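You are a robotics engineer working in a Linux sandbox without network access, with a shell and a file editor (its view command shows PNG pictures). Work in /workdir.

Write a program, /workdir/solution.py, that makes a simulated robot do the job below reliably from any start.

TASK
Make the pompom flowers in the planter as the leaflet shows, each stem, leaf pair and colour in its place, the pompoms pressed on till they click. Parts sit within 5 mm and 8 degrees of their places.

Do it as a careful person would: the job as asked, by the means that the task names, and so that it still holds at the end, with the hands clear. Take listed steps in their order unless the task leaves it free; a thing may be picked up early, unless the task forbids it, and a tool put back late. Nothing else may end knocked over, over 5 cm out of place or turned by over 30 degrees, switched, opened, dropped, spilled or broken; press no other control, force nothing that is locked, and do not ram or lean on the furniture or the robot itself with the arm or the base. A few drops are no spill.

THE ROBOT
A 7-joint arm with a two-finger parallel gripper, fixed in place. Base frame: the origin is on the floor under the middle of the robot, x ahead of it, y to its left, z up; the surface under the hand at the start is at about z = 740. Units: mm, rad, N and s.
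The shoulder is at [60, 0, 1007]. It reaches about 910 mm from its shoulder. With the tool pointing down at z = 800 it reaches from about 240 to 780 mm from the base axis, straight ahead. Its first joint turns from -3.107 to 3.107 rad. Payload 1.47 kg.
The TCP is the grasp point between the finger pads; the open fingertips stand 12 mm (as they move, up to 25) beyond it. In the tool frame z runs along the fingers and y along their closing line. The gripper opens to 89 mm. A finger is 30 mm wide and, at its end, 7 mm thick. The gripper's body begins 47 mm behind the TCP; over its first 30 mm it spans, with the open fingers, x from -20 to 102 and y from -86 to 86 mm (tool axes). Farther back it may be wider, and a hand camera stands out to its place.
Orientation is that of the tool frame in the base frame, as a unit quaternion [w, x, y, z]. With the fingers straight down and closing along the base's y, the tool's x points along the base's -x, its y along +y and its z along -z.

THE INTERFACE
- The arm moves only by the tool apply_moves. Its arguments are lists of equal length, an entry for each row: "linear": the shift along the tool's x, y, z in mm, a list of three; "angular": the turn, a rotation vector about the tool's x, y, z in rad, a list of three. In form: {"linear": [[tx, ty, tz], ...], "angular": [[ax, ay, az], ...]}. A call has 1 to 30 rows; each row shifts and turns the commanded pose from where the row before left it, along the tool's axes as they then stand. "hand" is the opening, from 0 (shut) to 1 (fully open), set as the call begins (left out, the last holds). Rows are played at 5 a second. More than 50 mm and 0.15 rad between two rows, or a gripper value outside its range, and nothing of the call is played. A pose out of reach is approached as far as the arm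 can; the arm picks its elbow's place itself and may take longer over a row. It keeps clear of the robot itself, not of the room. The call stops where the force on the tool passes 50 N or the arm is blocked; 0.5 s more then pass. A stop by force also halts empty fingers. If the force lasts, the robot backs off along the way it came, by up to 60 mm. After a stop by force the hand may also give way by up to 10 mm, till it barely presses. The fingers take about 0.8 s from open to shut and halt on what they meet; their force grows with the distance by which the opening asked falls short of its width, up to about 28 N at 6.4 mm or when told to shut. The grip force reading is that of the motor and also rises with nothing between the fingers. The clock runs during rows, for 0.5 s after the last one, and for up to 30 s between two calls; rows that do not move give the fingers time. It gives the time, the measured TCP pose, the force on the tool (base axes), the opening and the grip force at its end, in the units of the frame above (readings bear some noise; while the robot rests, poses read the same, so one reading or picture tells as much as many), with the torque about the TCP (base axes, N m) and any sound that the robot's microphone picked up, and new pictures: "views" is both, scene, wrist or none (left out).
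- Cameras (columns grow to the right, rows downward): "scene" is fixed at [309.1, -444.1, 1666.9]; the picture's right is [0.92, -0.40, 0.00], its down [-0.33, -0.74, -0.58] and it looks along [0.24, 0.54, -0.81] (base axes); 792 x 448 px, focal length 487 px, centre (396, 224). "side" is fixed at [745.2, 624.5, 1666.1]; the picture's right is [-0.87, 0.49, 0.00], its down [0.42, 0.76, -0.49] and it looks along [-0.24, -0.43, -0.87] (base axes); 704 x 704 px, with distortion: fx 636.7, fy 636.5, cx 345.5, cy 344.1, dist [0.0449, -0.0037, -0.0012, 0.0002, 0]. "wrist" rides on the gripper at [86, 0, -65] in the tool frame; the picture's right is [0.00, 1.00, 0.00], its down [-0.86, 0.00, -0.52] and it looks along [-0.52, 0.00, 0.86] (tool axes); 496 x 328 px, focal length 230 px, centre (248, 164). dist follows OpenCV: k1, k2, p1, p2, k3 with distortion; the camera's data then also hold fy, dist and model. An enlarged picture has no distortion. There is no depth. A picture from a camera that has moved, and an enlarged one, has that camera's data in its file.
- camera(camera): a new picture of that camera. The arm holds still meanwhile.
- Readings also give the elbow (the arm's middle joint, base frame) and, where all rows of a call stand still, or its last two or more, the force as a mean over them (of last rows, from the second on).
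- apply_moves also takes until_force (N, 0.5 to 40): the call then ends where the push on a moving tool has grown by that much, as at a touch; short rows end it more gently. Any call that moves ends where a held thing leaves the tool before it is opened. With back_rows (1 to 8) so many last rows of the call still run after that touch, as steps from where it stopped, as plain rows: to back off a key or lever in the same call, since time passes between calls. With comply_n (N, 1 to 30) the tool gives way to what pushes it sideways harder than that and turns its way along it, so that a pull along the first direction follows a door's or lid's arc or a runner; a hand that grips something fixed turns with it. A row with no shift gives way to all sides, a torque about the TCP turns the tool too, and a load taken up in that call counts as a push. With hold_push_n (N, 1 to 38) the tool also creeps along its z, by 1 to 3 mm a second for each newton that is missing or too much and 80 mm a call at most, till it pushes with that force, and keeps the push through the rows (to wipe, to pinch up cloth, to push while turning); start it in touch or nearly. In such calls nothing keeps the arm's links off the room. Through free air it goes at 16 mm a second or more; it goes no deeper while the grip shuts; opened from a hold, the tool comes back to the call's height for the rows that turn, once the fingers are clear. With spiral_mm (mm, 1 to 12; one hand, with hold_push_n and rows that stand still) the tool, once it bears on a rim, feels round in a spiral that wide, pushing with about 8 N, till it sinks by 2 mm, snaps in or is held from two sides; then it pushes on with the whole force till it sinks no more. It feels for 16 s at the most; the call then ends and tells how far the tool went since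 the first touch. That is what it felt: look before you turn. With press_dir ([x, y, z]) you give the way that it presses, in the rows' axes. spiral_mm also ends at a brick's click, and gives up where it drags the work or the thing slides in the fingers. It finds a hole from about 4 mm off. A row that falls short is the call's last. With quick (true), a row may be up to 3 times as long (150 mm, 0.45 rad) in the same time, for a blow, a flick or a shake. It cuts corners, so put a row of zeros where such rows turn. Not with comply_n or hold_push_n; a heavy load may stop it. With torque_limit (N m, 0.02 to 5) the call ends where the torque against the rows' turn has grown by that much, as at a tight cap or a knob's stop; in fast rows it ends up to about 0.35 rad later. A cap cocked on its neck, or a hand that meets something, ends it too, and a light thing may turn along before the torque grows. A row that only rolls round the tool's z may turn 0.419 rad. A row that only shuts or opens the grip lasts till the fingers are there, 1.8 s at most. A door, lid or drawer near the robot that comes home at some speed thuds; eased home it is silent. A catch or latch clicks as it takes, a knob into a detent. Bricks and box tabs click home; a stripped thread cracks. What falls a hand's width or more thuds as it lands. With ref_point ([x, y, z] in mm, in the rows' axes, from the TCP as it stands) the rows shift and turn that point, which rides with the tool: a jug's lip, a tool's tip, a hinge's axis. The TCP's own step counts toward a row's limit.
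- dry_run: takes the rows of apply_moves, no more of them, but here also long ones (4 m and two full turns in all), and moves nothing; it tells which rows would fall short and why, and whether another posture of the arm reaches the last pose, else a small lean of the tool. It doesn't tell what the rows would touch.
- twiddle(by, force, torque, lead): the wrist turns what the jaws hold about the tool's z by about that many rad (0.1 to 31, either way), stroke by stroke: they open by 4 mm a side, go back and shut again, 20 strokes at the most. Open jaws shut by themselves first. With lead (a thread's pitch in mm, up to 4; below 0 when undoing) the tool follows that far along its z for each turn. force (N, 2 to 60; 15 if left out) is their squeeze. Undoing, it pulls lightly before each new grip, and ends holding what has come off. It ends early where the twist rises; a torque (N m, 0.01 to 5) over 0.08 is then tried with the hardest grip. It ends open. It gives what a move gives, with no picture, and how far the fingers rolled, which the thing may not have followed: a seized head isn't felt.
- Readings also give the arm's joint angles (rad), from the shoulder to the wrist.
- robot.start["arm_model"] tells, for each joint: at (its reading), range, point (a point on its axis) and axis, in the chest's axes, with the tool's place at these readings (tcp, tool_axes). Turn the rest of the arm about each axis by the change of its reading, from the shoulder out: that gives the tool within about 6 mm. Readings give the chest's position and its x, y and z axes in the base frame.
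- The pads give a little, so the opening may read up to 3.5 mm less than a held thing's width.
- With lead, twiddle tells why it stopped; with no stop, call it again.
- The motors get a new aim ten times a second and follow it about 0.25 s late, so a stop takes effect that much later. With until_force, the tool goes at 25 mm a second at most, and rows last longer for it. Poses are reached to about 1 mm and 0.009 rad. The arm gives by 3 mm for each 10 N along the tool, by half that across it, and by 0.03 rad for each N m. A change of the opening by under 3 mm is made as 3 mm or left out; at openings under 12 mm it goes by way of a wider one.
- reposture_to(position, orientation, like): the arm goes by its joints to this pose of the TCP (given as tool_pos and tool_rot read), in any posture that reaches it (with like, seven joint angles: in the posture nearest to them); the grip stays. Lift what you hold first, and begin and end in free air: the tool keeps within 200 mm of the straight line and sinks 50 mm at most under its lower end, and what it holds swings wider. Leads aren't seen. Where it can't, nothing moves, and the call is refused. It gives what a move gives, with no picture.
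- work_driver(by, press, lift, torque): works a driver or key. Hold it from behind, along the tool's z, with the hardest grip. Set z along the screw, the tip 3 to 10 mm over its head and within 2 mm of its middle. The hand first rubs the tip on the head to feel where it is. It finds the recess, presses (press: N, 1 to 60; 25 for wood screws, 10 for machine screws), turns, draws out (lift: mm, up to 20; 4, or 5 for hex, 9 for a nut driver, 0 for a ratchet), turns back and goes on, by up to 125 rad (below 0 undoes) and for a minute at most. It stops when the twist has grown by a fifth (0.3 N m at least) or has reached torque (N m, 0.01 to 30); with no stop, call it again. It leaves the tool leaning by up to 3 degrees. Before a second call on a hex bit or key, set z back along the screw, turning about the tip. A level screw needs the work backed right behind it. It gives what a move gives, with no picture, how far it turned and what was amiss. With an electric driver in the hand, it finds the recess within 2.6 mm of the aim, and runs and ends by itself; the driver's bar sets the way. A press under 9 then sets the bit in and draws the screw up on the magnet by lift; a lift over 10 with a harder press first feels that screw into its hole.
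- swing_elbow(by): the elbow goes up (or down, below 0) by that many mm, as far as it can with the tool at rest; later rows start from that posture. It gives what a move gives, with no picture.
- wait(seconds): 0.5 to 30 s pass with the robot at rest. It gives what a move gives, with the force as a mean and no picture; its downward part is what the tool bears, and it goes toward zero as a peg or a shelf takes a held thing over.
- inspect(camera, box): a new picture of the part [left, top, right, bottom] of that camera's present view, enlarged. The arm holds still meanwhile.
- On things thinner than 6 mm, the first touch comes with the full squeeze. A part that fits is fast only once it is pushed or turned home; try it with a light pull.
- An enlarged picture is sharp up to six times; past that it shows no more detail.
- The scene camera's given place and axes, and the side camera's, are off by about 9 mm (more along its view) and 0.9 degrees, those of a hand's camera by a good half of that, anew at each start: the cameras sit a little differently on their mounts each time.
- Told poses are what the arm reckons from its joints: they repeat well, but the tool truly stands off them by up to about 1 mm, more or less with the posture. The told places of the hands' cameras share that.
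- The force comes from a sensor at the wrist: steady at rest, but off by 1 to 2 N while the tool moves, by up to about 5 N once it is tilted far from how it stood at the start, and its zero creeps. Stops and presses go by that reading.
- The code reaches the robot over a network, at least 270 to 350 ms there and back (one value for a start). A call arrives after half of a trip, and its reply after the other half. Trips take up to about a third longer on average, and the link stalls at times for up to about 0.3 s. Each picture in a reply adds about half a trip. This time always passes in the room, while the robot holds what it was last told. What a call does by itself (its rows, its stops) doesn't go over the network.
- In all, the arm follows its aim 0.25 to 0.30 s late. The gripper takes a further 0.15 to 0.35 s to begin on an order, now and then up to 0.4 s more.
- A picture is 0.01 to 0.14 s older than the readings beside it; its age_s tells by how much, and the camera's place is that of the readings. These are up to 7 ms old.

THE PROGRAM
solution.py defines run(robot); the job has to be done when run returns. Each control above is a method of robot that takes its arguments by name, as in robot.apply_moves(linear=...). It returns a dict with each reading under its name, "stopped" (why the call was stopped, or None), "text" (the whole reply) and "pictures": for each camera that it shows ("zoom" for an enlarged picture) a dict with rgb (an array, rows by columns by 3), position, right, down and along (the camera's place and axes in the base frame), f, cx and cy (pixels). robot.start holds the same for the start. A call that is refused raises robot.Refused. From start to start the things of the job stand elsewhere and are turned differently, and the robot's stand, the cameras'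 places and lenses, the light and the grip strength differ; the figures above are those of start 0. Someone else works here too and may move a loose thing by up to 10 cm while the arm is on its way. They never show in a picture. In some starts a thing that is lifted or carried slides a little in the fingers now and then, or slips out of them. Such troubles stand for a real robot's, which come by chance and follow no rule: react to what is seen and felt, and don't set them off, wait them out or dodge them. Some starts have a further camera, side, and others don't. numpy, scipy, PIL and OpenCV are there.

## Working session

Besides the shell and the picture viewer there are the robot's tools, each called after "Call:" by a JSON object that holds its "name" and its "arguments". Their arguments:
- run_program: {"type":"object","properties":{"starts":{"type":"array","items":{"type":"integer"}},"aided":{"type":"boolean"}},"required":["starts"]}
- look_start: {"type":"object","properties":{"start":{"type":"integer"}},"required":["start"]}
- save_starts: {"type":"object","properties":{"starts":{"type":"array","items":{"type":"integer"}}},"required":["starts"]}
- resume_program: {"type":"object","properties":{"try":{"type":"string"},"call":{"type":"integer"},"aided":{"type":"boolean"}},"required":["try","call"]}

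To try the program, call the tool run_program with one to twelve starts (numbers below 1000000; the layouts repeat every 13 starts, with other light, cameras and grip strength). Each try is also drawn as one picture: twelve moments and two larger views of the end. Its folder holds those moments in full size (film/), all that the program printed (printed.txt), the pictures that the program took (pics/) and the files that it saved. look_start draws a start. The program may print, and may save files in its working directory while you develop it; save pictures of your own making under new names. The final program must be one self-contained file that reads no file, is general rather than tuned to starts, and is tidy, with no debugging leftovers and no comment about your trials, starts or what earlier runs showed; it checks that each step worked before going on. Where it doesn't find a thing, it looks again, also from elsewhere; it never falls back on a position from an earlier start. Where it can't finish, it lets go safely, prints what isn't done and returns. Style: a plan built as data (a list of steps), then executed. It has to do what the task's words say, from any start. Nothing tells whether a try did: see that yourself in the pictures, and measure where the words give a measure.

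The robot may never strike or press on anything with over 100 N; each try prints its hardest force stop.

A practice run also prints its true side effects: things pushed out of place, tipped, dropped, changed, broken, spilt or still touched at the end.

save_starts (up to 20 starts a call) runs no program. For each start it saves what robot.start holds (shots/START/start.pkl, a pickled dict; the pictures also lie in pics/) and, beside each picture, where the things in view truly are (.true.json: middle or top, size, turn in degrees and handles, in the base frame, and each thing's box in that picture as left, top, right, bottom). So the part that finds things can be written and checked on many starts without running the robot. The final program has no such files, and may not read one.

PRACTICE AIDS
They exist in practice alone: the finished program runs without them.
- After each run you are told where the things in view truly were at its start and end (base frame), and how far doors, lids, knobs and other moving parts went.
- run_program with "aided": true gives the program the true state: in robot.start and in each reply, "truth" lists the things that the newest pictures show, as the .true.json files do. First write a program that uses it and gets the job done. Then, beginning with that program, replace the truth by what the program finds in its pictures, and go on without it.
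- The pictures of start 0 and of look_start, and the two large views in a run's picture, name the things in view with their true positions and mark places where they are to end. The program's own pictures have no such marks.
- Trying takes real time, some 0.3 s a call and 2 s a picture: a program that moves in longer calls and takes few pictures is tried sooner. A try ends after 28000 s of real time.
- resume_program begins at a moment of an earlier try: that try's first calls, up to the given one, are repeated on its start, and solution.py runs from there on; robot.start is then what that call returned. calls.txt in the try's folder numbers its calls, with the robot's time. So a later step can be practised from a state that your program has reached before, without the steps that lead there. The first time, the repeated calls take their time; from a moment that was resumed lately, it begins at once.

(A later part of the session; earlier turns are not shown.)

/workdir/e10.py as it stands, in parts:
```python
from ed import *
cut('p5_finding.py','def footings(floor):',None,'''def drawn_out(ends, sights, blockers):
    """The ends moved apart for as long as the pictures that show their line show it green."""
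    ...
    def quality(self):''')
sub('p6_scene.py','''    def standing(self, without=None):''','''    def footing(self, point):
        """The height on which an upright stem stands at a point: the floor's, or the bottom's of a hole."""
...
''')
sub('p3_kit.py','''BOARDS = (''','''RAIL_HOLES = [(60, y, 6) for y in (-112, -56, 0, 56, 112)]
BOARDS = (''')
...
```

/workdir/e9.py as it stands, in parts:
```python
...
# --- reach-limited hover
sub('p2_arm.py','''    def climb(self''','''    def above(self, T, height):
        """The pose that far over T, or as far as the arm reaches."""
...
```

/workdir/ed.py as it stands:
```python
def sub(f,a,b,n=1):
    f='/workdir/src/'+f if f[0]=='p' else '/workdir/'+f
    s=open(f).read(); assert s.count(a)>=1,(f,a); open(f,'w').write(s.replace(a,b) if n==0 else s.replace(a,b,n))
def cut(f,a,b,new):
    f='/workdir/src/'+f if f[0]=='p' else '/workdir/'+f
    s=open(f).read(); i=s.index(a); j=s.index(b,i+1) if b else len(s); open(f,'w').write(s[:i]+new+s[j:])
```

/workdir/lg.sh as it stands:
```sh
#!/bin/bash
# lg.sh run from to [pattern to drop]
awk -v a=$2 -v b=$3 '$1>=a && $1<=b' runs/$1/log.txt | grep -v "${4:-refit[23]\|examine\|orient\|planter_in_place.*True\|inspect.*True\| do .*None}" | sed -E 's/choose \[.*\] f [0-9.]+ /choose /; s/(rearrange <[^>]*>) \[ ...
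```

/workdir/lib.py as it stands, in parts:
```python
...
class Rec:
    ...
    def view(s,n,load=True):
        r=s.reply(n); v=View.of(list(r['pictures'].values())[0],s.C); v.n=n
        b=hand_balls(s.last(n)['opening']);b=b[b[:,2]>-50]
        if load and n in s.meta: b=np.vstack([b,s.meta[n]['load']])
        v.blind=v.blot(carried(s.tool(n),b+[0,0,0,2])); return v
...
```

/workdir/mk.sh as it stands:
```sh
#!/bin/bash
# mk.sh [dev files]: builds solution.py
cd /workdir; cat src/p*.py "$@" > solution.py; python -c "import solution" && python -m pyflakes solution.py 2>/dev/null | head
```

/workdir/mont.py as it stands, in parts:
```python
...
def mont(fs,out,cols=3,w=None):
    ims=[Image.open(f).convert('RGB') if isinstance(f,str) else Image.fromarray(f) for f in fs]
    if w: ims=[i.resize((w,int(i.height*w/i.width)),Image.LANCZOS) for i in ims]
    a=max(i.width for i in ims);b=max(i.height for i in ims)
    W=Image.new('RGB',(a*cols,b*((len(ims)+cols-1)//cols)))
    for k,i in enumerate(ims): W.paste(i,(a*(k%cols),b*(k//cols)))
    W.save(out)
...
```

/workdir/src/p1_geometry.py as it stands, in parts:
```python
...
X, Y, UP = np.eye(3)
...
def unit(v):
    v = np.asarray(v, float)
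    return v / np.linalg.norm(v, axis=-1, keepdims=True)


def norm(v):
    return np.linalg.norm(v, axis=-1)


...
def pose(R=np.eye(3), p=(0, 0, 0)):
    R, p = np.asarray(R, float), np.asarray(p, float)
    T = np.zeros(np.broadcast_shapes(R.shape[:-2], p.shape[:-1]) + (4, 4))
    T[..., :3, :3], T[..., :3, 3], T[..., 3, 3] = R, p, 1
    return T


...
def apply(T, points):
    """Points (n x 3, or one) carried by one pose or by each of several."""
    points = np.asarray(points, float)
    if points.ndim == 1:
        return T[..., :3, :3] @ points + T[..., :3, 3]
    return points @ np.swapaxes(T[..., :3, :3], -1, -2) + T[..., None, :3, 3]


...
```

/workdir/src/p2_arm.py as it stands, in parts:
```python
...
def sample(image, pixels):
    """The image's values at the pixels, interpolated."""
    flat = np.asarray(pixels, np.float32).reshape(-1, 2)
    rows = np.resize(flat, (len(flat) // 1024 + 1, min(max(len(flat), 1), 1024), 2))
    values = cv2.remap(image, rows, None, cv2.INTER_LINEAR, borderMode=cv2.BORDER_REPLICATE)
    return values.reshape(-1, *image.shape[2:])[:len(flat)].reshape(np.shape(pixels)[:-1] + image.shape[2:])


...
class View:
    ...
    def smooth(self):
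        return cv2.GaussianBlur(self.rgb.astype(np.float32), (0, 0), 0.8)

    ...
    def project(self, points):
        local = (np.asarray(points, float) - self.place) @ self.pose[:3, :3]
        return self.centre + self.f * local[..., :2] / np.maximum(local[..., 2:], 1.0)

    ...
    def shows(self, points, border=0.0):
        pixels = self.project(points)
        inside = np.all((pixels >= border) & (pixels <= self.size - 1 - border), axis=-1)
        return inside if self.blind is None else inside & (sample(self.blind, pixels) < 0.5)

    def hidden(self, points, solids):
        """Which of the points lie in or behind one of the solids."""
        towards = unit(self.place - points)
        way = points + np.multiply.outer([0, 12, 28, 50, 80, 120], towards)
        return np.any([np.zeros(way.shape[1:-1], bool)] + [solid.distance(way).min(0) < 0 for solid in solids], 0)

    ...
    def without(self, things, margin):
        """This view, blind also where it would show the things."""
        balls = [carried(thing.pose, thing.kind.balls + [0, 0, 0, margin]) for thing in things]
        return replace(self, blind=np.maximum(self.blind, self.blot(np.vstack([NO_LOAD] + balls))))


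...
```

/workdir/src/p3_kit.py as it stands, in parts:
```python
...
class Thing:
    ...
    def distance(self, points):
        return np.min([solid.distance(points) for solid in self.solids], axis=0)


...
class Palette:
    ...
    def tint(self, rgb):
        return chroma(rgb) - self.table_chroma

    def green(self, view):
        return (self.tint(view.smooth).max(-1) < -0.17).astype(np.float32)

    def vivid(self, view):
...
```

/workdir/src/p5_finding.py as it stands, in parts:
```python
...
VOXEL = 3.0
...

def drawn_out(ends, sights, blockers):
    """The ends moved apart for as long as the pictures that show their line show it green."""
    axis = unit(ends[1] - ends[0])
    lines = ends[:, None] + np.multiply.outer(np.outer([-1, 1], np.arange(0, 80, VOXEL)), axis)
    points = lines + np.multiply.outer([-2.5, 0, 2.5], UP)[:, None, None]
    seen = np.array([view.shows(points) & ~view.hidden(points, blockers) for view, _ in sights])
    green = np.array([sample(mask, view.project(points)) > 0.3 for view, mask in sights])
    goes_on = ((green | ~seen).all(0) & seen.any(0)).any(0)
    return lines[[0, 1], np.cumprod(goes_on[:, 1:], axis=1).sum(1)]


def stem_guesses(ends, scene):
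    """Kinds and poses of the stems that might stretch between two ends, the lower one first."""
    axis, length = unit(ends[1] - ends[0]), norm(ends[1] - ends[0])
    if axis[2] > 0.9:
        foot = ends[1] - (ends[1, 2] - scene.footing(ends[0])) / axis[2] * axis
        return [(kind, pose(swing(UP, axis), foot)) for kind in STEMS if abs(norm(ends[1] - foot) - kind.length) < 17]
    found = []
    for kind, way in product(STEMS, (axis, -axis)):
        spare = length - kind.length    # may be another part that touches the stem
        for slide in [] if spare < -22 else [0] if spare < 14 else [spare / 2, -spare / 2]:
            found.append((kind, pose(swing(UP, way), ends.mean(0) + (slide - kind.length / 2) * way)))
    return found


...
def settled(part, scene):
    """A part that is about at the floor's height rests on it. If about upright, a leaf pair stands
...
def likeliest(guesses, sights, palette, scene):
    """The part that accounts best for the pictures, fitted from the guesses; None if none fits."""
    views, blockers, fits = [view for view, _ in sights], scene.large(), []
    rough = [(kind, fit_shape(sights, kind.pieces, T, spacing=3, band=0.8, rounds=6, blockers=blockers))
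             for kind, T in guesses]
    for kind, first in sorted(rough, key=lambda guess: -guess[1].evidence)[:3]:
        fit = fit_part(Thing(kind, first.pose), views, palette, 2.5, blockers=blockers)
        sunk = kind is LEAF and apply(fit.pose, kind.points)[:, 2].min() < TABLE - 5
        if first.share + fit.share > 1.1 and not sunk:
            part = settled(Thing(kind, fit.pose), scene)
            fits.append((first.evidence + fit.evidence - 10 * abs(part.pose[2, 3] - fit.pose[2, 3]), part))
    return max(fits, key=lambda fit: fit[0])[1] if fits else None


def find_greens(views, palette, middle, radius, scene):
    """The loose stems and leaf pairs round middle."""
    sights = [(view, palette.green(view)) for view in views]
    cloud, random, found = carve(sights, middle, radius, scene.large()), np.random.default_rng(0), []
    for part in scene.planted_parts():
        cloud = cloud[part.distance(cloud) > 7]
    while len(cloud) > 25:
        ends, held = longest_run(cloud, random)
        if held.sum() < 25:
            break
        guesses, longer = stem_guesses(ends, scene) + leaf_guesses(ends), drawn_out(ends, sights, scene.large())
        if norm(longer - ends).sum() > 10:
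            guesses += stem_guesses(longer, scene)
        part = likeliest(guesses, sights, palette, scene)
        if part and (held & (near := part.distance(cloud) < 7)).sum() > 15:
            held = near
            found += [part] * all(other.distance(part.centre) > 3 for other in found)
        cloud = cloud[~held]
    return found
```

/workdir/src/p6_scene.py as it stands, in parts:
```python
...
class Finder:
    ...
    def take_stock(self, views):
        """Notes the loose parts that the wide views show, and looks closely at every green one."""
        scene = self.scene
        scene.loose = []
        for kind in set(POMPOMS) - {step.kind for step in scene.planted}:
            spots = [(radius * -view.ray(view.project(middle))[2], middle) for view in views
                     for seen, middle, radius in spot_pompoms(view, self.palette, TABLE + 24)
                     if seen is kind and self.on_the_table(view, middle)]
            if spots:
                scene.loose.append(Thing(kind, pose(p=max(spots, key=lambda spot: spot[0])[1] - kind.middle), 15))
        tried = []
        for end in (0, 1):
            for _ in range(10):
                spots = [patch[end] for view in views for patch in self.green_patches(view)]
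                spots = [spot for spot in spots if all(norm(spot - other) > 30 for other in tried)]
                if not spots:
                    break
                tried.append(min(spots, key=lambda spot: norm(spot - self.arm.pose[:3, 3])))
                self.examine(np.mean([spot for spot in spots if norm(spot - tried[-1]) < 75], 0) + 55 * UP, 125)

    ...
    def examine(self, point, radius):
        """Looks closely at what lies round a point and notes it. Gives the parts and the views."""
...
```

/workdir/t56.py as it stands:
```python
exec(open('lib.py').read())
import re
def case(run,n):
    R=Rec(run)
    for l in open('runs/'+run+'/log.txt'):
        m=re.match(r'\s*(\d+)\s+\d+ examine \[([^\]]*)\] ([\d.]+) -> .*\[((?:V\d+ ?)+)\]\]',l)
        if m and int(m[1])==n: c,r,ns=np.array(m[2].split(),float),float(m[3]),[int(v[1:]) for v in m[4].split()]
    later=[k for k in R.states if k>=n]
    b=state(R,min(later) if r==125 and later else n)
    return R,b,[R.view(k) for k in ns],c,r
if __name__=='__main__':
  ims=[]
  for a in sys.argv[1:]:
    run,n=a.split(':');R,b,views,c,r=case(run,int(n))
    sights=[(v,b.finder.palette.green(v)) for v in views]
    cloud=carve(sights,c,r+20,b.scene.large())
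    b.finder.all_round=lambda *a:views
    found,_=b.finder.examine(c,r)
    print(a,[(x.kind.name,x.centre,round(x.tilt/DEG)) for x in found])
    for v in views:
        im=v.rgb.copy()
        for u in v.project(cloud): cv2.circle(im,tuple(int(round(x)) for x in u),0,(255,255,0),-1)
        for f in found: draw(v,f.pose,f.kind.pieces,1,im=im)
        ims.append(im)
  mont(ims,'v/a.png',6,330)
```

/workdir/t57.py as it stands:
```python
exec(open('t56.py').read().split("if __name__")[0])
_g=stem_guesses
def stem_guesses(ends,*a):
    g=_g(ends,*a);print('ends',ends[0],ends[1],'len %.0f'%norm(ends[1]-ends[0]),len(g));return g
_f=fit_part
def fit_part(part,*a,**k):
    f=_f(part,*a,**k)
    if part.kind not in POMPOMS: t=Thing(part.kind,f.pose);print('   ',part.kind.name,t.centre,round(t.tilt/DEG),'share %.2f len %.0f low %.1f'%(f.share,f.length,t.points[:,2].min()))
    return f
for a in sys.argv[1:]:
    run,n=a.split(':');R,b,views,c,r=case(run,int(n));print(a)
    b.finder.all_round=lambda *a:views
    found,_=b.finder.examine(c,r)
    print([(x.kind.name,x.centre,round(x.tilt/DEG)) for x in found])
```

View /workdir/v/a.png

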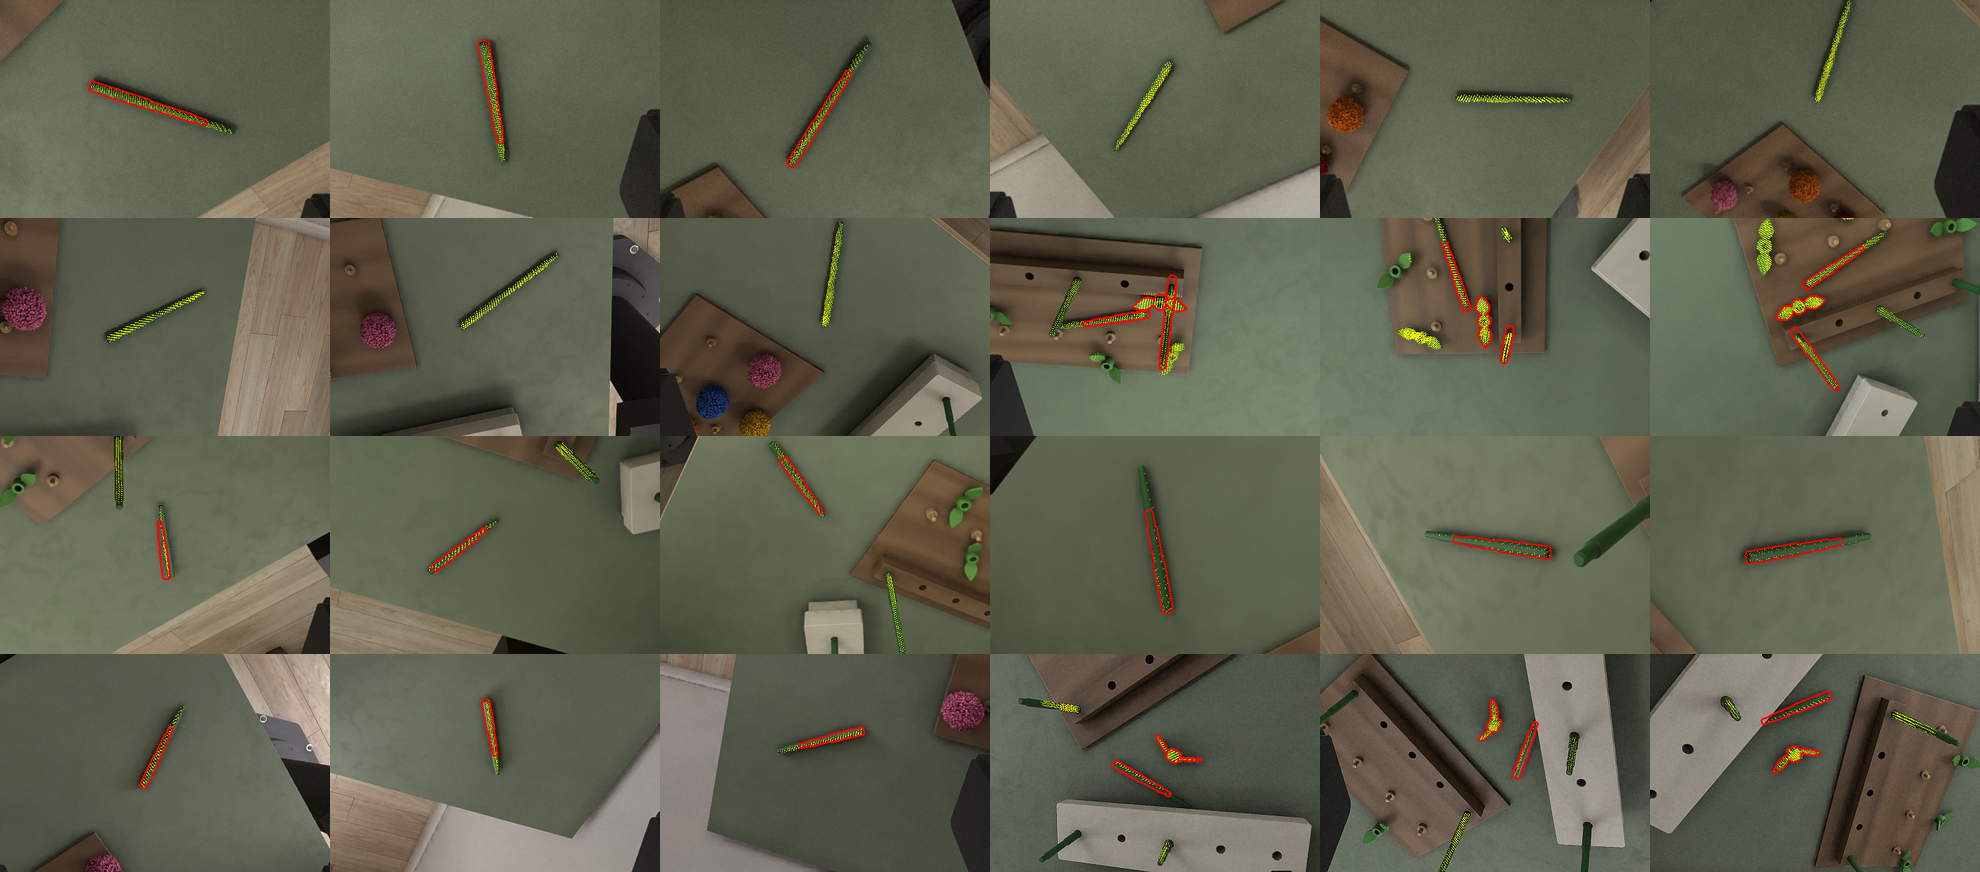

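```bash
cd /workdir && python t57.py 024_start119:595 024_start125:1362 024_start124:1472 024_start125:685 2>&1 | cut -c1-200; cat > t58.py <<'E'
exec(open('t56.py').read().split("if __name__")[0])
ims=[]
for a in sys.argv[1:]:
    run,n=a.split(':');R,b,views,c,r=case(run,int(n));pal=b.finder.palette
    for v in views[:2]:
        t=pal.tint(v.smooth)
        ims+=[v.rgb,np.uint8(np.clip(np.dstack([-t[...,0]*400+100,pal.green(v)*255,-t[...,1]*400+100]),0,255))]
mont(ims,'v/a.png',4,496)
E
python t58.py 024_start119:595 024_start125:1362 024_start124:1472
```

```text
024_start119:595
ends [ 277.57 -421.97  745.56] [ 407.02 -347.65  748.3 ] len 149 10
    short stem [ 369.26 -368.29  744.63] 90 share 0.81 len 525 low 739.6
    medium stem [ 354.94 -376.47  744.8 ] 90 share 0.80 len 704 low 739.7
    long stem [ 340.67 -384.28  744.33] 90 share 0.70 len 879 low 739.5
ends [ 277.16 -420.8   741.04] [ 310.4  -405.26  754.86] len 39 0
    leaf pair [ 278.82 -411.63  743.08] 79 share 0.26 len 435 low 733.2
    leaf pair [ 279.57 -414.13  737.32] 135 share 0.19 len 398 low 719.3
    leaf pair [ 289.99 -425.58  748.41] 110 share 0.23 len 453 low 736.8
[('medium stem', array([ 354.94, -376.47,  745.1 ]), 90)]
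024_start125:1362
ends [378.94 291.19 746.42] [314.5  327.64 746.42] len 74 2
    short stem [339.54 313.13 745.9 ] 89 share 0.89 len 534 low 740.0
    short stem [342.18 311.82 746.2 ] 88 share 0.77 len 534 low 740.0
    leaf pair [343.06 308.89 744.02] 145 share 0.20 len 424 low 730.3
[('short stem', array([339.54, 313.13, 745.89]), 89)]
024_start124:1472
ends [ 280.18 -422.53  746.06] [ 383.75 -362.19  747.43] len 120 6
    short stem [ 345.45 -383.19  743.77] 93 share 0.78 len 526 low 738.1
    medium stem [ 331.21 -391.59  743.65] 92 share 0.67 len 702 low 737.7
    short stem [ 345.61 -382.8   743.84] 88 share 0.62 len 552 low 737.1
ends [ 279.86 -422.07  744.93] [ 301.68 -410.11  747.74] len 25 0
ends [ 279.86 -422.07  744.93] [ 343.5  -387.18  753.13] len 73 2
    short stem [ 320.06 -400.03  751.37] 96 share 0.48 len 510 low 743.6
    short stem [ 311.29 -404.97  737.86] 81 share 0.47 len 519 low 726.2
[('short stem', array([ 345.45, -383.19,  745.68]), 93)]
024_start125:685
ends [490.86 299.98 768.49] [490.73 299.3  888.51] len 120 1
    long stem [490.75 298.97 821.4 ] 0 share 0.90 len 484 low 743.7
ends [273.44 387.26 745.46] [375.39 327.65 752.49] len 118 6
    medium stem [323.73 355.06 745.66] 90 share 0.84 len 700 low 740.7
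    short stem [331.72 350.7  746.08] 90 share 0.79 len 520 low 740.9
    short stem [309.83 363.71 747.43] 86 share 0.81 len 519 low 739.5
ends [368.99 331.95 757.48] [285.42 380.56 761.88] len 97 2
    short stem [327.15 359.64 760.57] 94 share 0.77 len 522 low 754.5
    short stem [329.18 358.73 762.19] 87 share 0.67 len 516 low 755.4
    leaf pair [312.93 367.12 757.85] 88 share 0.18 len 453 low 745.7
[('short stem', array([327.15, 359.64, 760.57]), 94)]
```

View /workdir/v/a.png

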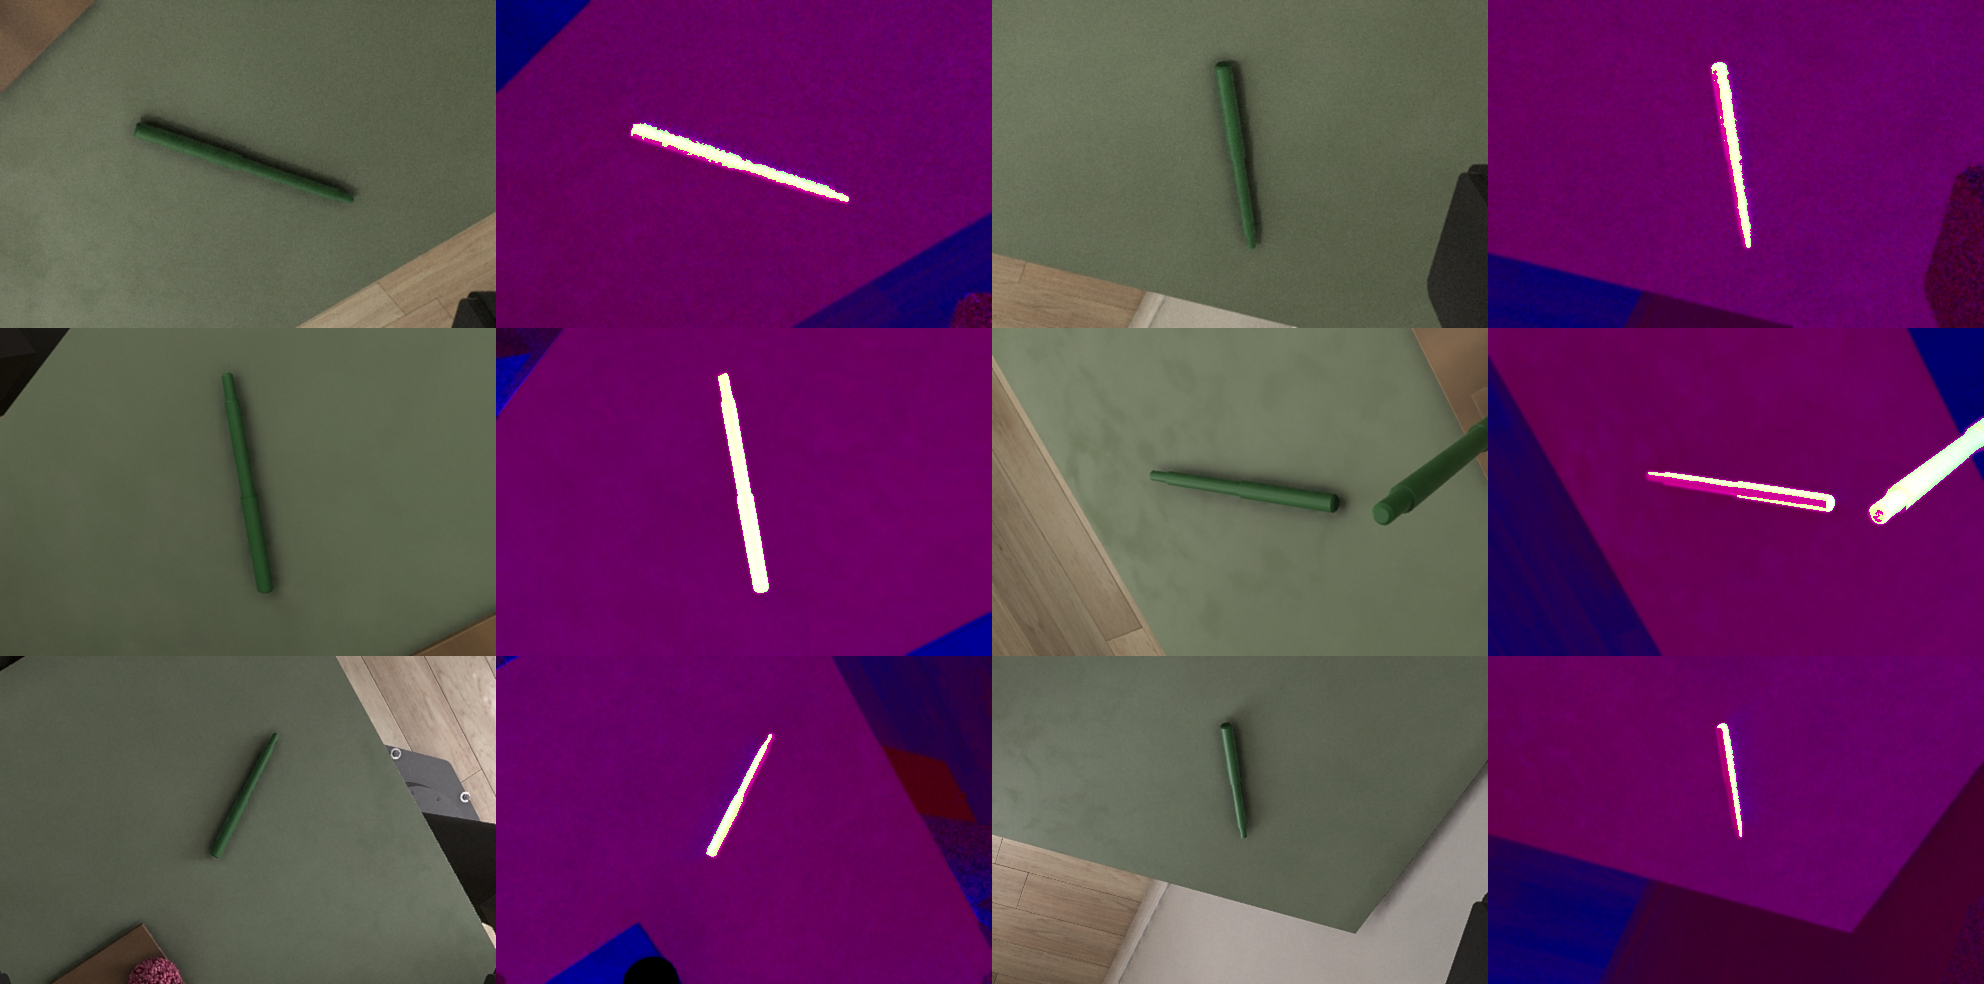

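```bash
cd /workdir && python - <<'E'
from ed import *
sub('p3_kit.py','''        return (self.tint(view.smooth).max(-1) < -0.17).astype(np.float32)
''','''        """Stems and leaves. Where they shine they lack red only."""
        red, blue = np.moveaxis(self.tint(view.smooth), -1, 0)
        shiny = ndimage.binary_erosion((red < -0.11) & (blue < 0.04) & (view.smooth[..., 1] > 50))
        return (shiny | (red < -0.17) & (blue < -0.17)).astype(np.float32)
''')
sub('p5_finding.py','''            part = settled(Thing(kind, fit.pose), scene)
            fits.append((first.evidence + fit.evidence - 10 * abs(part.pose[2, 3] - fit.pose[2, 3]), part))
''','''            part, ends = settled(Thing(kind, fit.pose), scene), apply(fit.pose, np.outer([0, kind.length], UP))
            beyond = norm(drawn_out(ends, sights, blockers) - ends).sum() if kind in STEMS else 0
            fits.append((first.evidence + fit.evidence - 10 * abs(part.pose[2, 3] - fit.pose[2, 3]) - 4 * beyond, part))
''')
sub('p5_finding.py','''        if part and (held & (near := part.distance(cloud) < 7)).sum() > 15:
            held = near
''','''        if part and (held & (near := part.distance(cloud) < 7)).sum() > 15:
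            held = near | np.all([~view.without([part], 2.5).shows(cloud) for view in views], axis=0)
''')
E
python t57.py 024_start119:595 024_start125:1362 024_start124:1472 024_start125:685 024_start126:491 024_start123:162 2>&1 | grep -v "^ends\|^  "| cut -c1-200;python t58.py 024_start119:595 024_start125:1362 024_start124:1472 024_start126:491
```

```text
024_start119:595
[('long stem', array([ 340.61, -384.05,  744.84]), 90)]
024_start125:1362
[('medium stem', array([325.33, 320.87, 745.6 ]), 89)]
024_start124:1472
[('medium stem', array([ 331.1 , -391.09,  744.87]), 90)]
024_start125:685
[]
024_start126:491
[('short stem', array([527.1 ,  84.73, 744.9 ]), 90), ('leaf pair', array([583.39,  96.22, 749.04]), 91)]
024_start123:162
[('leaf pair', array([519.51, 322.55, 756.44]), 0), ('long stem', array([509.25, 288.08, 823.65]), 0), ('medium stem', array([620.95, 296.  , 807.15]), 0)]
```

View /workdir/v/a.png

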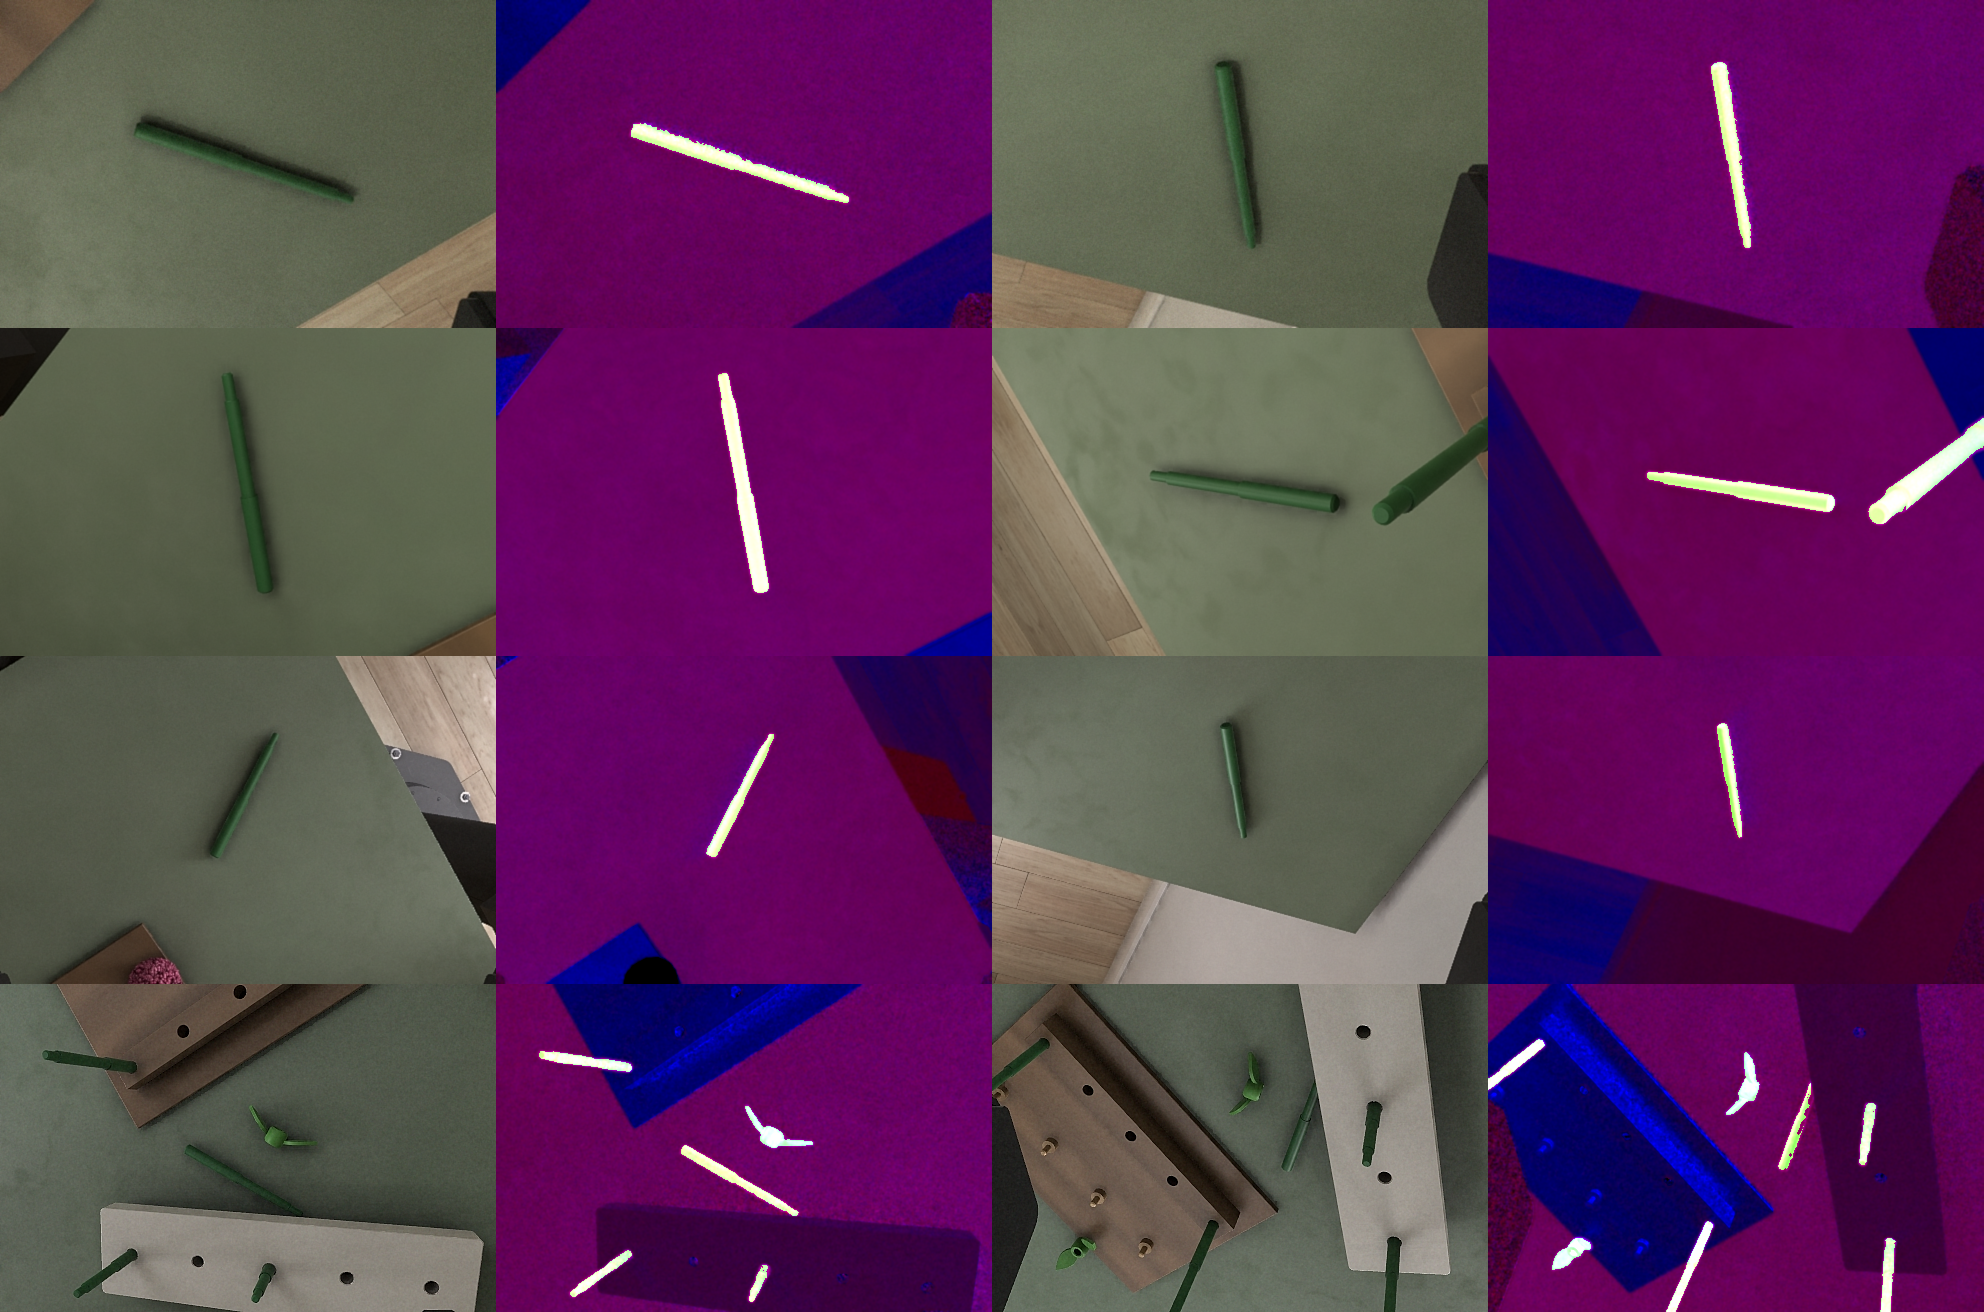

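```bash
cd /workdir && python - <<'E'
from ed import *
sub('p2_arm.py','np.multiply.outer([0, 12, 28, 50, 80, 120], towards)','np.multiply.outer(np.r_[0:70:8, 80, 100, 120], towards)')
cut('p5_finding.py','def drawn_out','def stem_guesses','''def drawn_out(ends, sights, blockers):
    """The ends moved apart for as long as the pictures that show their line show it green."""
    ways, steps = unit(ends - ends[::-1]), np.arange(0, 80, VOXEL)
    points = ends + np.multiply.outer(steps, ways) + np.multiply.outer([-2.5, 0, 2.5], UP)[:, None, None]
    seen = np.array([view.shows(points) & ~view.hidden(points, blockers) for view, _ in sights])
    green = np.array([sample(mask, view.project(points)) > 0.3 for view, mask in sights])
    goes_on = ((green | ~seen).all(0) & seen.any(0)).any(0)
    goes_on &= np.cumsum(~goes_on, axis=0) < 3
    return ends + (steps * goes_on.T).max(1, keepdims=True) * ways


''')
E
python t57.py 024_start126:491 024_start126:552 024_start126:627 024_start126:687 024_start126:759 2>&1 | grep -v "^ends\|^  "| cut -c1-200
(OMP_NUM_THREADS=1 OPENBLAS_NUM_THREADS=1 python t55.py 0 2 > v/b0.txt 2>&1 &  OMP_NUM_THREADS=1 OPENBLAS_NUM_THREADS=1 python t55.py 1 2 > v/b1.txt 2>&1; wait); cat v/b0.txt v/b1.txt | grep -v start115 | cut -c1-200 | head -60
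```

```text
024_start126:491
[('medium stem', array([536.29,  71.54, 744.87]), 90), ('leaf pair', array([583.39,  96.22, 749.04]), 91)]
024_start126:552
[('leaf pair', array([583.29,  96.54, 748.52]), 91), ('medium stem', array([536.2 ,  71.79, 744.88]), 90)]
024_start126:627
[]
024_start126:687
[('leaf pair', array([583.12,  96.18, 748.66]), 91)]
024_start126:759
[('leaf pair', array([583.02,  96.08, 748.65]), 91)]
024_start119 830 MISS long stem [340.0, -421.0, 745.0] 90 at [ 373.2 -403.   810. ] 125.0 [826, 828, 830]
024_start121 884 MISS long stem [331.0, -398.0, 745.0] 90 at [ 352.9 -386.6  810. ] 125.0 [880, 882, 884]
024_start121 1028 MISS long stem [733.0, 235.0, 750.0] 86 at [684.8 238.5 810. ] 125.0 [1024, 1026, 1028]
024_start121 1046 MISS long stem [329.0, -357.0, 745.0] 90 at [ 296.4 -386.2  810. ] 125.0 [1042, 1044, 1046]
024_start123 150 FALSE medium stem [587.04 365.86 750.93] 90 true medium stem [593.0, 367.0, 751.0] 90
024_start123 1296 MISS leaf pair [520.0, 322.0, 756.0] 0 at [486.4 336.8 810. ] 125.0 [1292, 1294, 1296]
024_start125 685 MISS medium stem [325.0, 354.0, 745.0] 90 at [372.8 332.7 810. ] 125.0 [681, 683, 685]
{'found': 942, 'near': 662, 'cases': 613, 't': 547.803368806839, 'false': 17, 'miss': 9}
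024_start118 122 FALSE leaf pair [650.26 302.71 755.37] 103 true leaf pair [649.0, 302.0, 755.0] 90
024_start118 286 MISS leaf pair [649.0, 302.0, 755.0] 90 at [601.2 328.  810. ] 125.0 [282, 284, 286]
024_start118 552 MISS leaf pair [649.0, 302.0, 755.0] 90 at [621.1 301.2 810. ] 125.0 [548, 550, 552]
024_start126 687 MISS medium stem [538.0, 71.0, 745.0] 90 at [519.9 106.2 810. ] 125.0 [683, 685, 687]
024_start126 759 MISS medium stem [538.0, 71.0, 745.0] 90 at [510.7 118.1 810. ] 125.0 [755, 757, 759]
{'found': 975, 'near': 582, 'cases': 546, 't': 530.3117432594299, 'false': 1, 'miss': 4}
```

```bash
cd /workdir && python - <<'E'
from ed import *
sub('p6_scene.py','''        for end in (0, 1):
''','''        for end, height in ((0, 55), (1, 0)):
''')
sub('p6_scene.py','''                self.examine(np.mean([spot for spot in spots if norm(spot - tried[-1]) < 75], 0) + 55 * UP, 125)''','''                self.examine(np.mean([spot for spot in spots if norm(spot - tried[-1]) < 75], 0) + height * UP, 125)''')
E
cat res.py; echo ----; cat rp.py; ./lg.sh 024_start120 400 520 | head -30; ./lg.sh 024_start122 60 200 | head -30; head -3 runs/024_start120/calls.txt
```

```text
"""res.py RUN N [dev files]: builds solution.py with the state saved at or before call N"""
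import sys,subprocess
exec(open('/workdir/lib.py').read())
R=Rec(sys.argv[1]);n=max(k for k in R.states if k<=int(sys.argv[2]))
open('/workdir/dev_state.py','w').write('_STATE = %r\n'%R.states[n])
subprocess.run(['./mk.sh','dev_log.py','dev_state.py']+sys.argv[3:]);print('resume at call',n)
----
"""replay(run): runs a run's own solution.py against its record; gives the frames' locals at the end."""
exec(open('/workdir/lib.py').read())
import traceback
def replay(run,upto=10**6,patch=None):
    R=Rec(run);G={'__name__':'sol'};cwd=os.getcwd();R.run=os.path.abspath(R.run)
    exec(compile(open(R.run+'/solution.py').read(),'solution.py','exec'),G)
    if patch: patch(G)
    os.makedirs('/tmp/rp',exist_ok=True);os.chdir('/tmp/rp');F={}
    try: G['run'](Replay(R,upto),False)
    except BaseException as e:
        print('ended by',repr(e))
        for fr,_ in traceback.walk_tb(e.__traceback__): F[fr.f_code.co_name]=fr.f_locals
    os.chdir(cwd);return R,G,F
 404 925 inspect leaf pair@-1 [V400 V402 V404] -> False (from 404, cpu 1.6)
 416 954 survey -> None (from 379, cpu 10.0)
 416 954 == advance leaf pair@-1 
 422 970 locate leaf pair -> <leaf pair [572.3 508. 756.4] tilt 0.0 yaw -101 err[-1.7 -1. 0.4] tilt 0 dyaw -0.7> (from 416)
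 422 970 choose -> <grip w17 o34 cost 0.9 at [ 7. 0. 27.] axis [ -0. 0. -100.]> (from 422)
 427 988 refit1 share 1.00 len 146 q 0.94 moved [ 0.1 -0.1 0.1] turned [-0. 0. 0.2] <leaf pair [572.4 507.9 756.5] tilt 0.0 yaw -100 err[-1.6 -1.1 0.5] tilt 0 dyaw -0.5>
 433 999 take <leaf pair [572.3 508. 756.4] tilt 0.0 yaw -101 err[ -0.7 -1. -49.6] tilt 1 dyaw -0.7> <grip w17 o34 cost 0.9 at [ 7. 0. 27.] axis [ -0. 0. -100.]> -> None (from 422)
 437 1007 refit1 share 1.00 len 80 q 0.96 moved [-0.3 -1.1 -1.2] turned [-0. 0.1 0.4] <leaf pair [505.9 84.8 986. ] tilt 0.2 yaw 133 err[-1.1 0.8 -1. ] tilt 1 dyaw 0.2>
 437 1007 refit1 share 0.58 len 122 q 0.44 moved [ 0.6 -0. -0. ] turned [ 0.3 -0. -0. ] <long stem [506.5 85.9 843.6] tilt 0.3 err[-0.5 -0.1 0.6] tilt 0>
 437 1007 aim leaf pair@-1 V437 -> [[506.5 85.4 921.3] [-0. -0. 1.]] (from 437)
 442 1022 lower [506.5 85.4 921.3] [-0. -0. 1.] 63.80 -> [64.21 False] (from 437)
 446 1029 refit1 share 0.98 len 88 q 0.96 moved [ 0.5 -0.1 -0.3] turned [ 0.2 0.5 -1. ] <leaf pair [506.5 85.8 847.7] tilt 0.5 yaw -48 err[-0.5 -0.2 -0.3] tilt 0 dyaw -0.3>
 446 1029 == advance leaf pair@1 
 453 1045 locate leaf pair -> <leaf pair [652. 384.6 756.4] tilt 0.0 yaw -154 err[-2. -0.4 0.4] tilt 0 dyaw 0.3> (from 446)
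 453 1045 choose -> None (from 453)
 453 1045 choose -> None (from 453)
 453 1045 rearrange <leaf pair [652. 384.6 756.4] tilt 0.0 yaw -154 err[-2. -0.4 0.4] tilt 0 dyaw 0.3> RAISED Trouble("the leaf pair can't be taken where it lies")
 453 1045 PRINT leaf pair at hole 4: the leaf pair can't be taken where it lies
 459 1054 free -> None (from 453)
 479 1109 check_row -> None (from 472, cpu 1.0)
 485 1121 inspect leaf pair@1 [V481 V483 V485] -> False (from 485, cpu 1.7)
 491 1134 survey -> None (from 459, cpu 7.3)
 491 1134 == advance leaf pair@1 
 497 1148 locate leaf pair -> <leaf pair [652. 384.2 756.4] tilt 0.0 yaw -154 err[-2. -0.8 0.4] tilt 0 dyaw 0.4> (from 491, cpu 1.2)
 497 1148 choose -> None (from 497)
 497 1148 choose -> None (from 497)
 497 1148 rearrange <leaf pair [652. 384.2 756.4] tilt 0.0 yaw -154 err[-2. -0.8 0.4] tilt 0 dyaw 0.4> RAISED Trouble("the leaf pair can't be taken where it lies")
 497 1148 PRINT leaf pair at hole 4: the leaf pair can't be taken where it lies
 503 1157 free -> None (from 497)
 63 139 locate short stem -> <short stem [683.3 316.1 790.6] tilt 0.2 err[-0.7 0.1 0.6] tilt 0> (from 57, cpu 1.0)
 63 139 choose -> <grip w8 o25 cost 2.0 at [ 0. -0. 81.1] axis [ 0. -0. -100.]> (from 63)
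 68 152 refit1 share 0.65 len 129 q 0.41 moved [-0.1 -0.1 -0. ] turned [-0. -0. 0.] <short stem [683.3 315.9 790.6] tilt 0.2 err[-0.7 -0.1 0.6] tilt 0>
 74 164 take <short stem [683.3 316.1 790.6] tilt 0.2 err[ -0.7 0.1 -50.4] tilt 0> <grip w8 o25 cost 2.0 at [ 0. -0. 81.1] axis [ 0. -0. -100.]> -> None (from 63)
 76 167 ! [ 623. 83.4 1010.5] F [0.7, 0.0, -0.2] op 19.7 heard: thud
 76 167 DROPPED stem [ 623. 83.4 1010.5]
 78 170 PRINT short stem at hole 3: stopped on the way: dropped on purpose
 84 178 free -> None (from 78)
 98 213 check_row -> None (from 98)
 104 224 inspect short stem@0 [V100 V102 V104] -> False (from 104)
 134 290 survey -> None (from 84, cpu 11.6)
 134 290 == advance short stem@0 
 140 302 locate short stem -> <short stem [577.1 74.4 745.2] tilt 89.5 err[-0.9 -0.6 0.2] tilt 90> (from 134)
 140 302 choose -> None (from 140)
 140 302 choose -> None (from 140)
 140 302 rearrange <short stem [577.1 74.4 745.2] tilt 89.5 err[-0.9 -0.6 0.2] tilt 90> RAISED Trouble("the short stem can't be taken where it lies")
 140 302 PRINT short stem at hole 3: the short stem can't be taken where it lies
 146 310 free -> None (from 140)
 158 343 check_row -> None (from 158)
 165 355 inspect short stem@0 [V161 V163 V165] -> False (from 165)
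1 0.2 s camera
2 2.7 s reposture_to
3 3.8 s apply_moves
```

```bash
cd /workdir && python res.py 024_start120 446; sed -n '445,447p' runs/024_start120/calls.txt
```

```text
resume at call 446
445 1029.4 s apply_moves
446 1029.7 s inspect
447 1032.8 s apply_moves
```

Call:
{"name": "resume_program", "arguments": {"try": "024_start120", "call": 446, "aided": true}}

```text
start 120: the program ran to its end; ended at 1955 s after 357 calls; force stops 0; side effects: none; picture: runs/025_start120/film.png
truly, at the start (base frame, mm): wooden planter middle [568.0, 73.0, 765.0], turned -12.0 degrees; medium stem middle [550.0, 351.0, 807.0], turned -90.0 degrees; leaf pair middle [738.0, 425.0, 756.0], turned -155.0 degrees; long stem middle [718.0, 352.0, 823.0], turned -90.0 degrees; leaf pair middle [574.0, 509.0, 756.0], turned -101.0 degrees; short stem middle [662.0, 352.0, 790.0], turned -90.0 degrees; long stem middle [494.0, 351.0, 823.0], turned -90.0 degrees; leaf pair middle [601.0, 425.0, 756.0], turned 86.0 degrees; medium stem middle [606.0, 351.0, 807.0], turned -90.0 degrees; leaf pair middle [506.0, 496.0, 756.0], turned 91.0 degrees; pompom head middle [604.0, -79.0, 766.0], turned -136.0 degrees; pompom head middle [495.0, -158.0, 766.0], turned 93.0 degrees; pompom head middle [590.0, -208.0, 766.0], turned 106.0 degrees; pompom head middle [693.0, -106.0, 766.0], turned 180.0 degrees; pompom head middle [728.0, -229.0, 766.0], turned -101.0 degrees
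truly, at the end (base frame, mm): wooden planter middle [568.0, 73.0, 765.0], turned -12.0 degrees; medium stem middle [447.0, 99.0, 827.0], turned -101.0 degrees; leaf pair middle [629.0, 60.0, 847.0], turned 132.0 degrees; long stem middle [629.0, 60.0, 843.0], turned -104.0 degrees; leaf pair middle [507.0, 86.0, 847.0], turned 133.0 degrees; short stem middle [568.0, 73.0, 810.0], turned -110.0 degrees; long stem middle [507.0, 86.0, 843.0], turned -104.0 degrees; leaf pair middle [447.0, 99.0, 834.0], turned -158.0 degrees; medium stem middle [689.0, 47.0, 827.0], turned -121.0 degrees; leaf pair middle [689.0, 46.0, 834.0], turned -156.0 degrees; pompom head middle [447.0, 99.0, 895.0], turned -159.0 degrees; pompom head middle [507.0, 86.0, 928.0], turned 112.0 degrees; pompom head middle [568.0, 73.0, 862.0], turned 133.0 degrees; pompom head middle [629.0, 60.0, 928.0], turned 158.0 degrees; pompom head middle [689.0, 47.0, 895.0], turned -123.0 degrees
357 All five flowers are built.
turns 1 calls 357 pics 92 sim 1954 real 538 cpu 30
```

```bash
cd /workdir; ./lg.sh 025_start120 0 70 | head -40; cat runs/025_start120/printed.txt
```

```text
 1 0 == advance leaf pair@1 
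 8 1046 locate leaf pair -> <leaf pair [652.1 384.4 756.4] tilt 0.0 yaw 26 err[-1.9 -0.6 0.4] tilt 0 dyaw 0.4> (from 1, cpu 1.1)
 8 1046 choose -> None (from 8)
 8 1046 choose -> None (from 8)
 8 1046 drag <leaf pair [652.1 384.4 756.4] tilt 0.0 yaw 26 err[-1.9 -0.6 0.4] tilt 0 dyaw 0.4> -> [[652.1 381.6 781.1] [ 0. 30. 0.]] (from 8)
 13 1065 ! [652.2 381.1 785.5] F [0.8, 0.4, -0.1] op 0.0 touch
 15 1072 rearrange <leaf pair [652.1 405.4 756.4] tilt 0.0 yaw 26 err[-1.9 -7.6 0.4] tilt 0 dyaw 0.4> -> None (from 8)
 21 1087 locate leaf pair -> <leaf pair [652.8 412.2 756.4] tilt 0.0 yaw 26 err[-1.2 -0.8 0.4] tilt 0 dyaw 0.4> (from 15)
 21 1087 choose -> <grip w17 o34 cost 0.9 at [ 7. -0. 27.] axis [ 0. -0. -100.]> (from 21)
 26 1101 refit1 share 0.98 len 146 q 0.88 moved [ 0. 0.2 -0. ] turned [ 0. -0. 0.3] <leaf pair [652.8 412.4 756.4] tilt 0.0 yaw 27 err[-1.2 -0.6 0.4] tilt 0 dyaw 0.6>
 32 1112 take <leaf pair [652.8 412.2 756.4] tilt 0.0 yaw 26 err[ -2.2 0.2 -49.6] tilt 0 dyaw 0.4> <grip w17 o34 cost 0.9 at [ 7. -0. 27.] axis [ 0. -0. -100.]> -> None (from 21)
 36 1119 refit1 share 0.98 len 87 q 0.97 moved [-0.9 -1.5 -1. ] turned [ 0.2 0.3 -0.8] <leaf pair [626.8 58.5 986.1] tilt 0.4 yaw -48 err[-1.2 0.5 -0.9] tilt 0 dyaw 0.2>
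 36 1119 refit1 share 0.69 len 130 q 0.63 moved [ 0.6 0.2 -0. ] turned [ 0.3 -0.1 0. ] <long stem [627.8 59.9 843.6] tilt 0.3 err[-0.2 -0.1 0.6] tilt 0>
 36 1119 aim leaf pair@1 V36 -> [[627.7 59.5 921.3] [-0. -0. 1.]] (from 36)
 41 1133 lower [627.7 59.5 921.3] [-0. -0. 1.] 63.80 -> [64.54 False] (from 36)
 45 1141 refit1 share 0.98 len 86 q 0.95 moved [ 0.2 0.3 -0.4] turned [ 0.1 0.3 -0.6] <leaf pair [627.4 59.9 847.5] tilt 0.3 yaw -48 err[-0.6 -0.1 0.5] tilt 0 dyaw 0.1>
 51 1155 check_row -> None (from 45)
 51 1155 == advance blue pompom@0 
357 All five flowers are built.
turns 1 calls 357 pics 92 sim 1954 real 538 cpu 30
```

```bash
cd /workdir && ./mk.sh dev_log.py dev_stress.py && wc -l solution.py
```

```text
2462 solution.py
```

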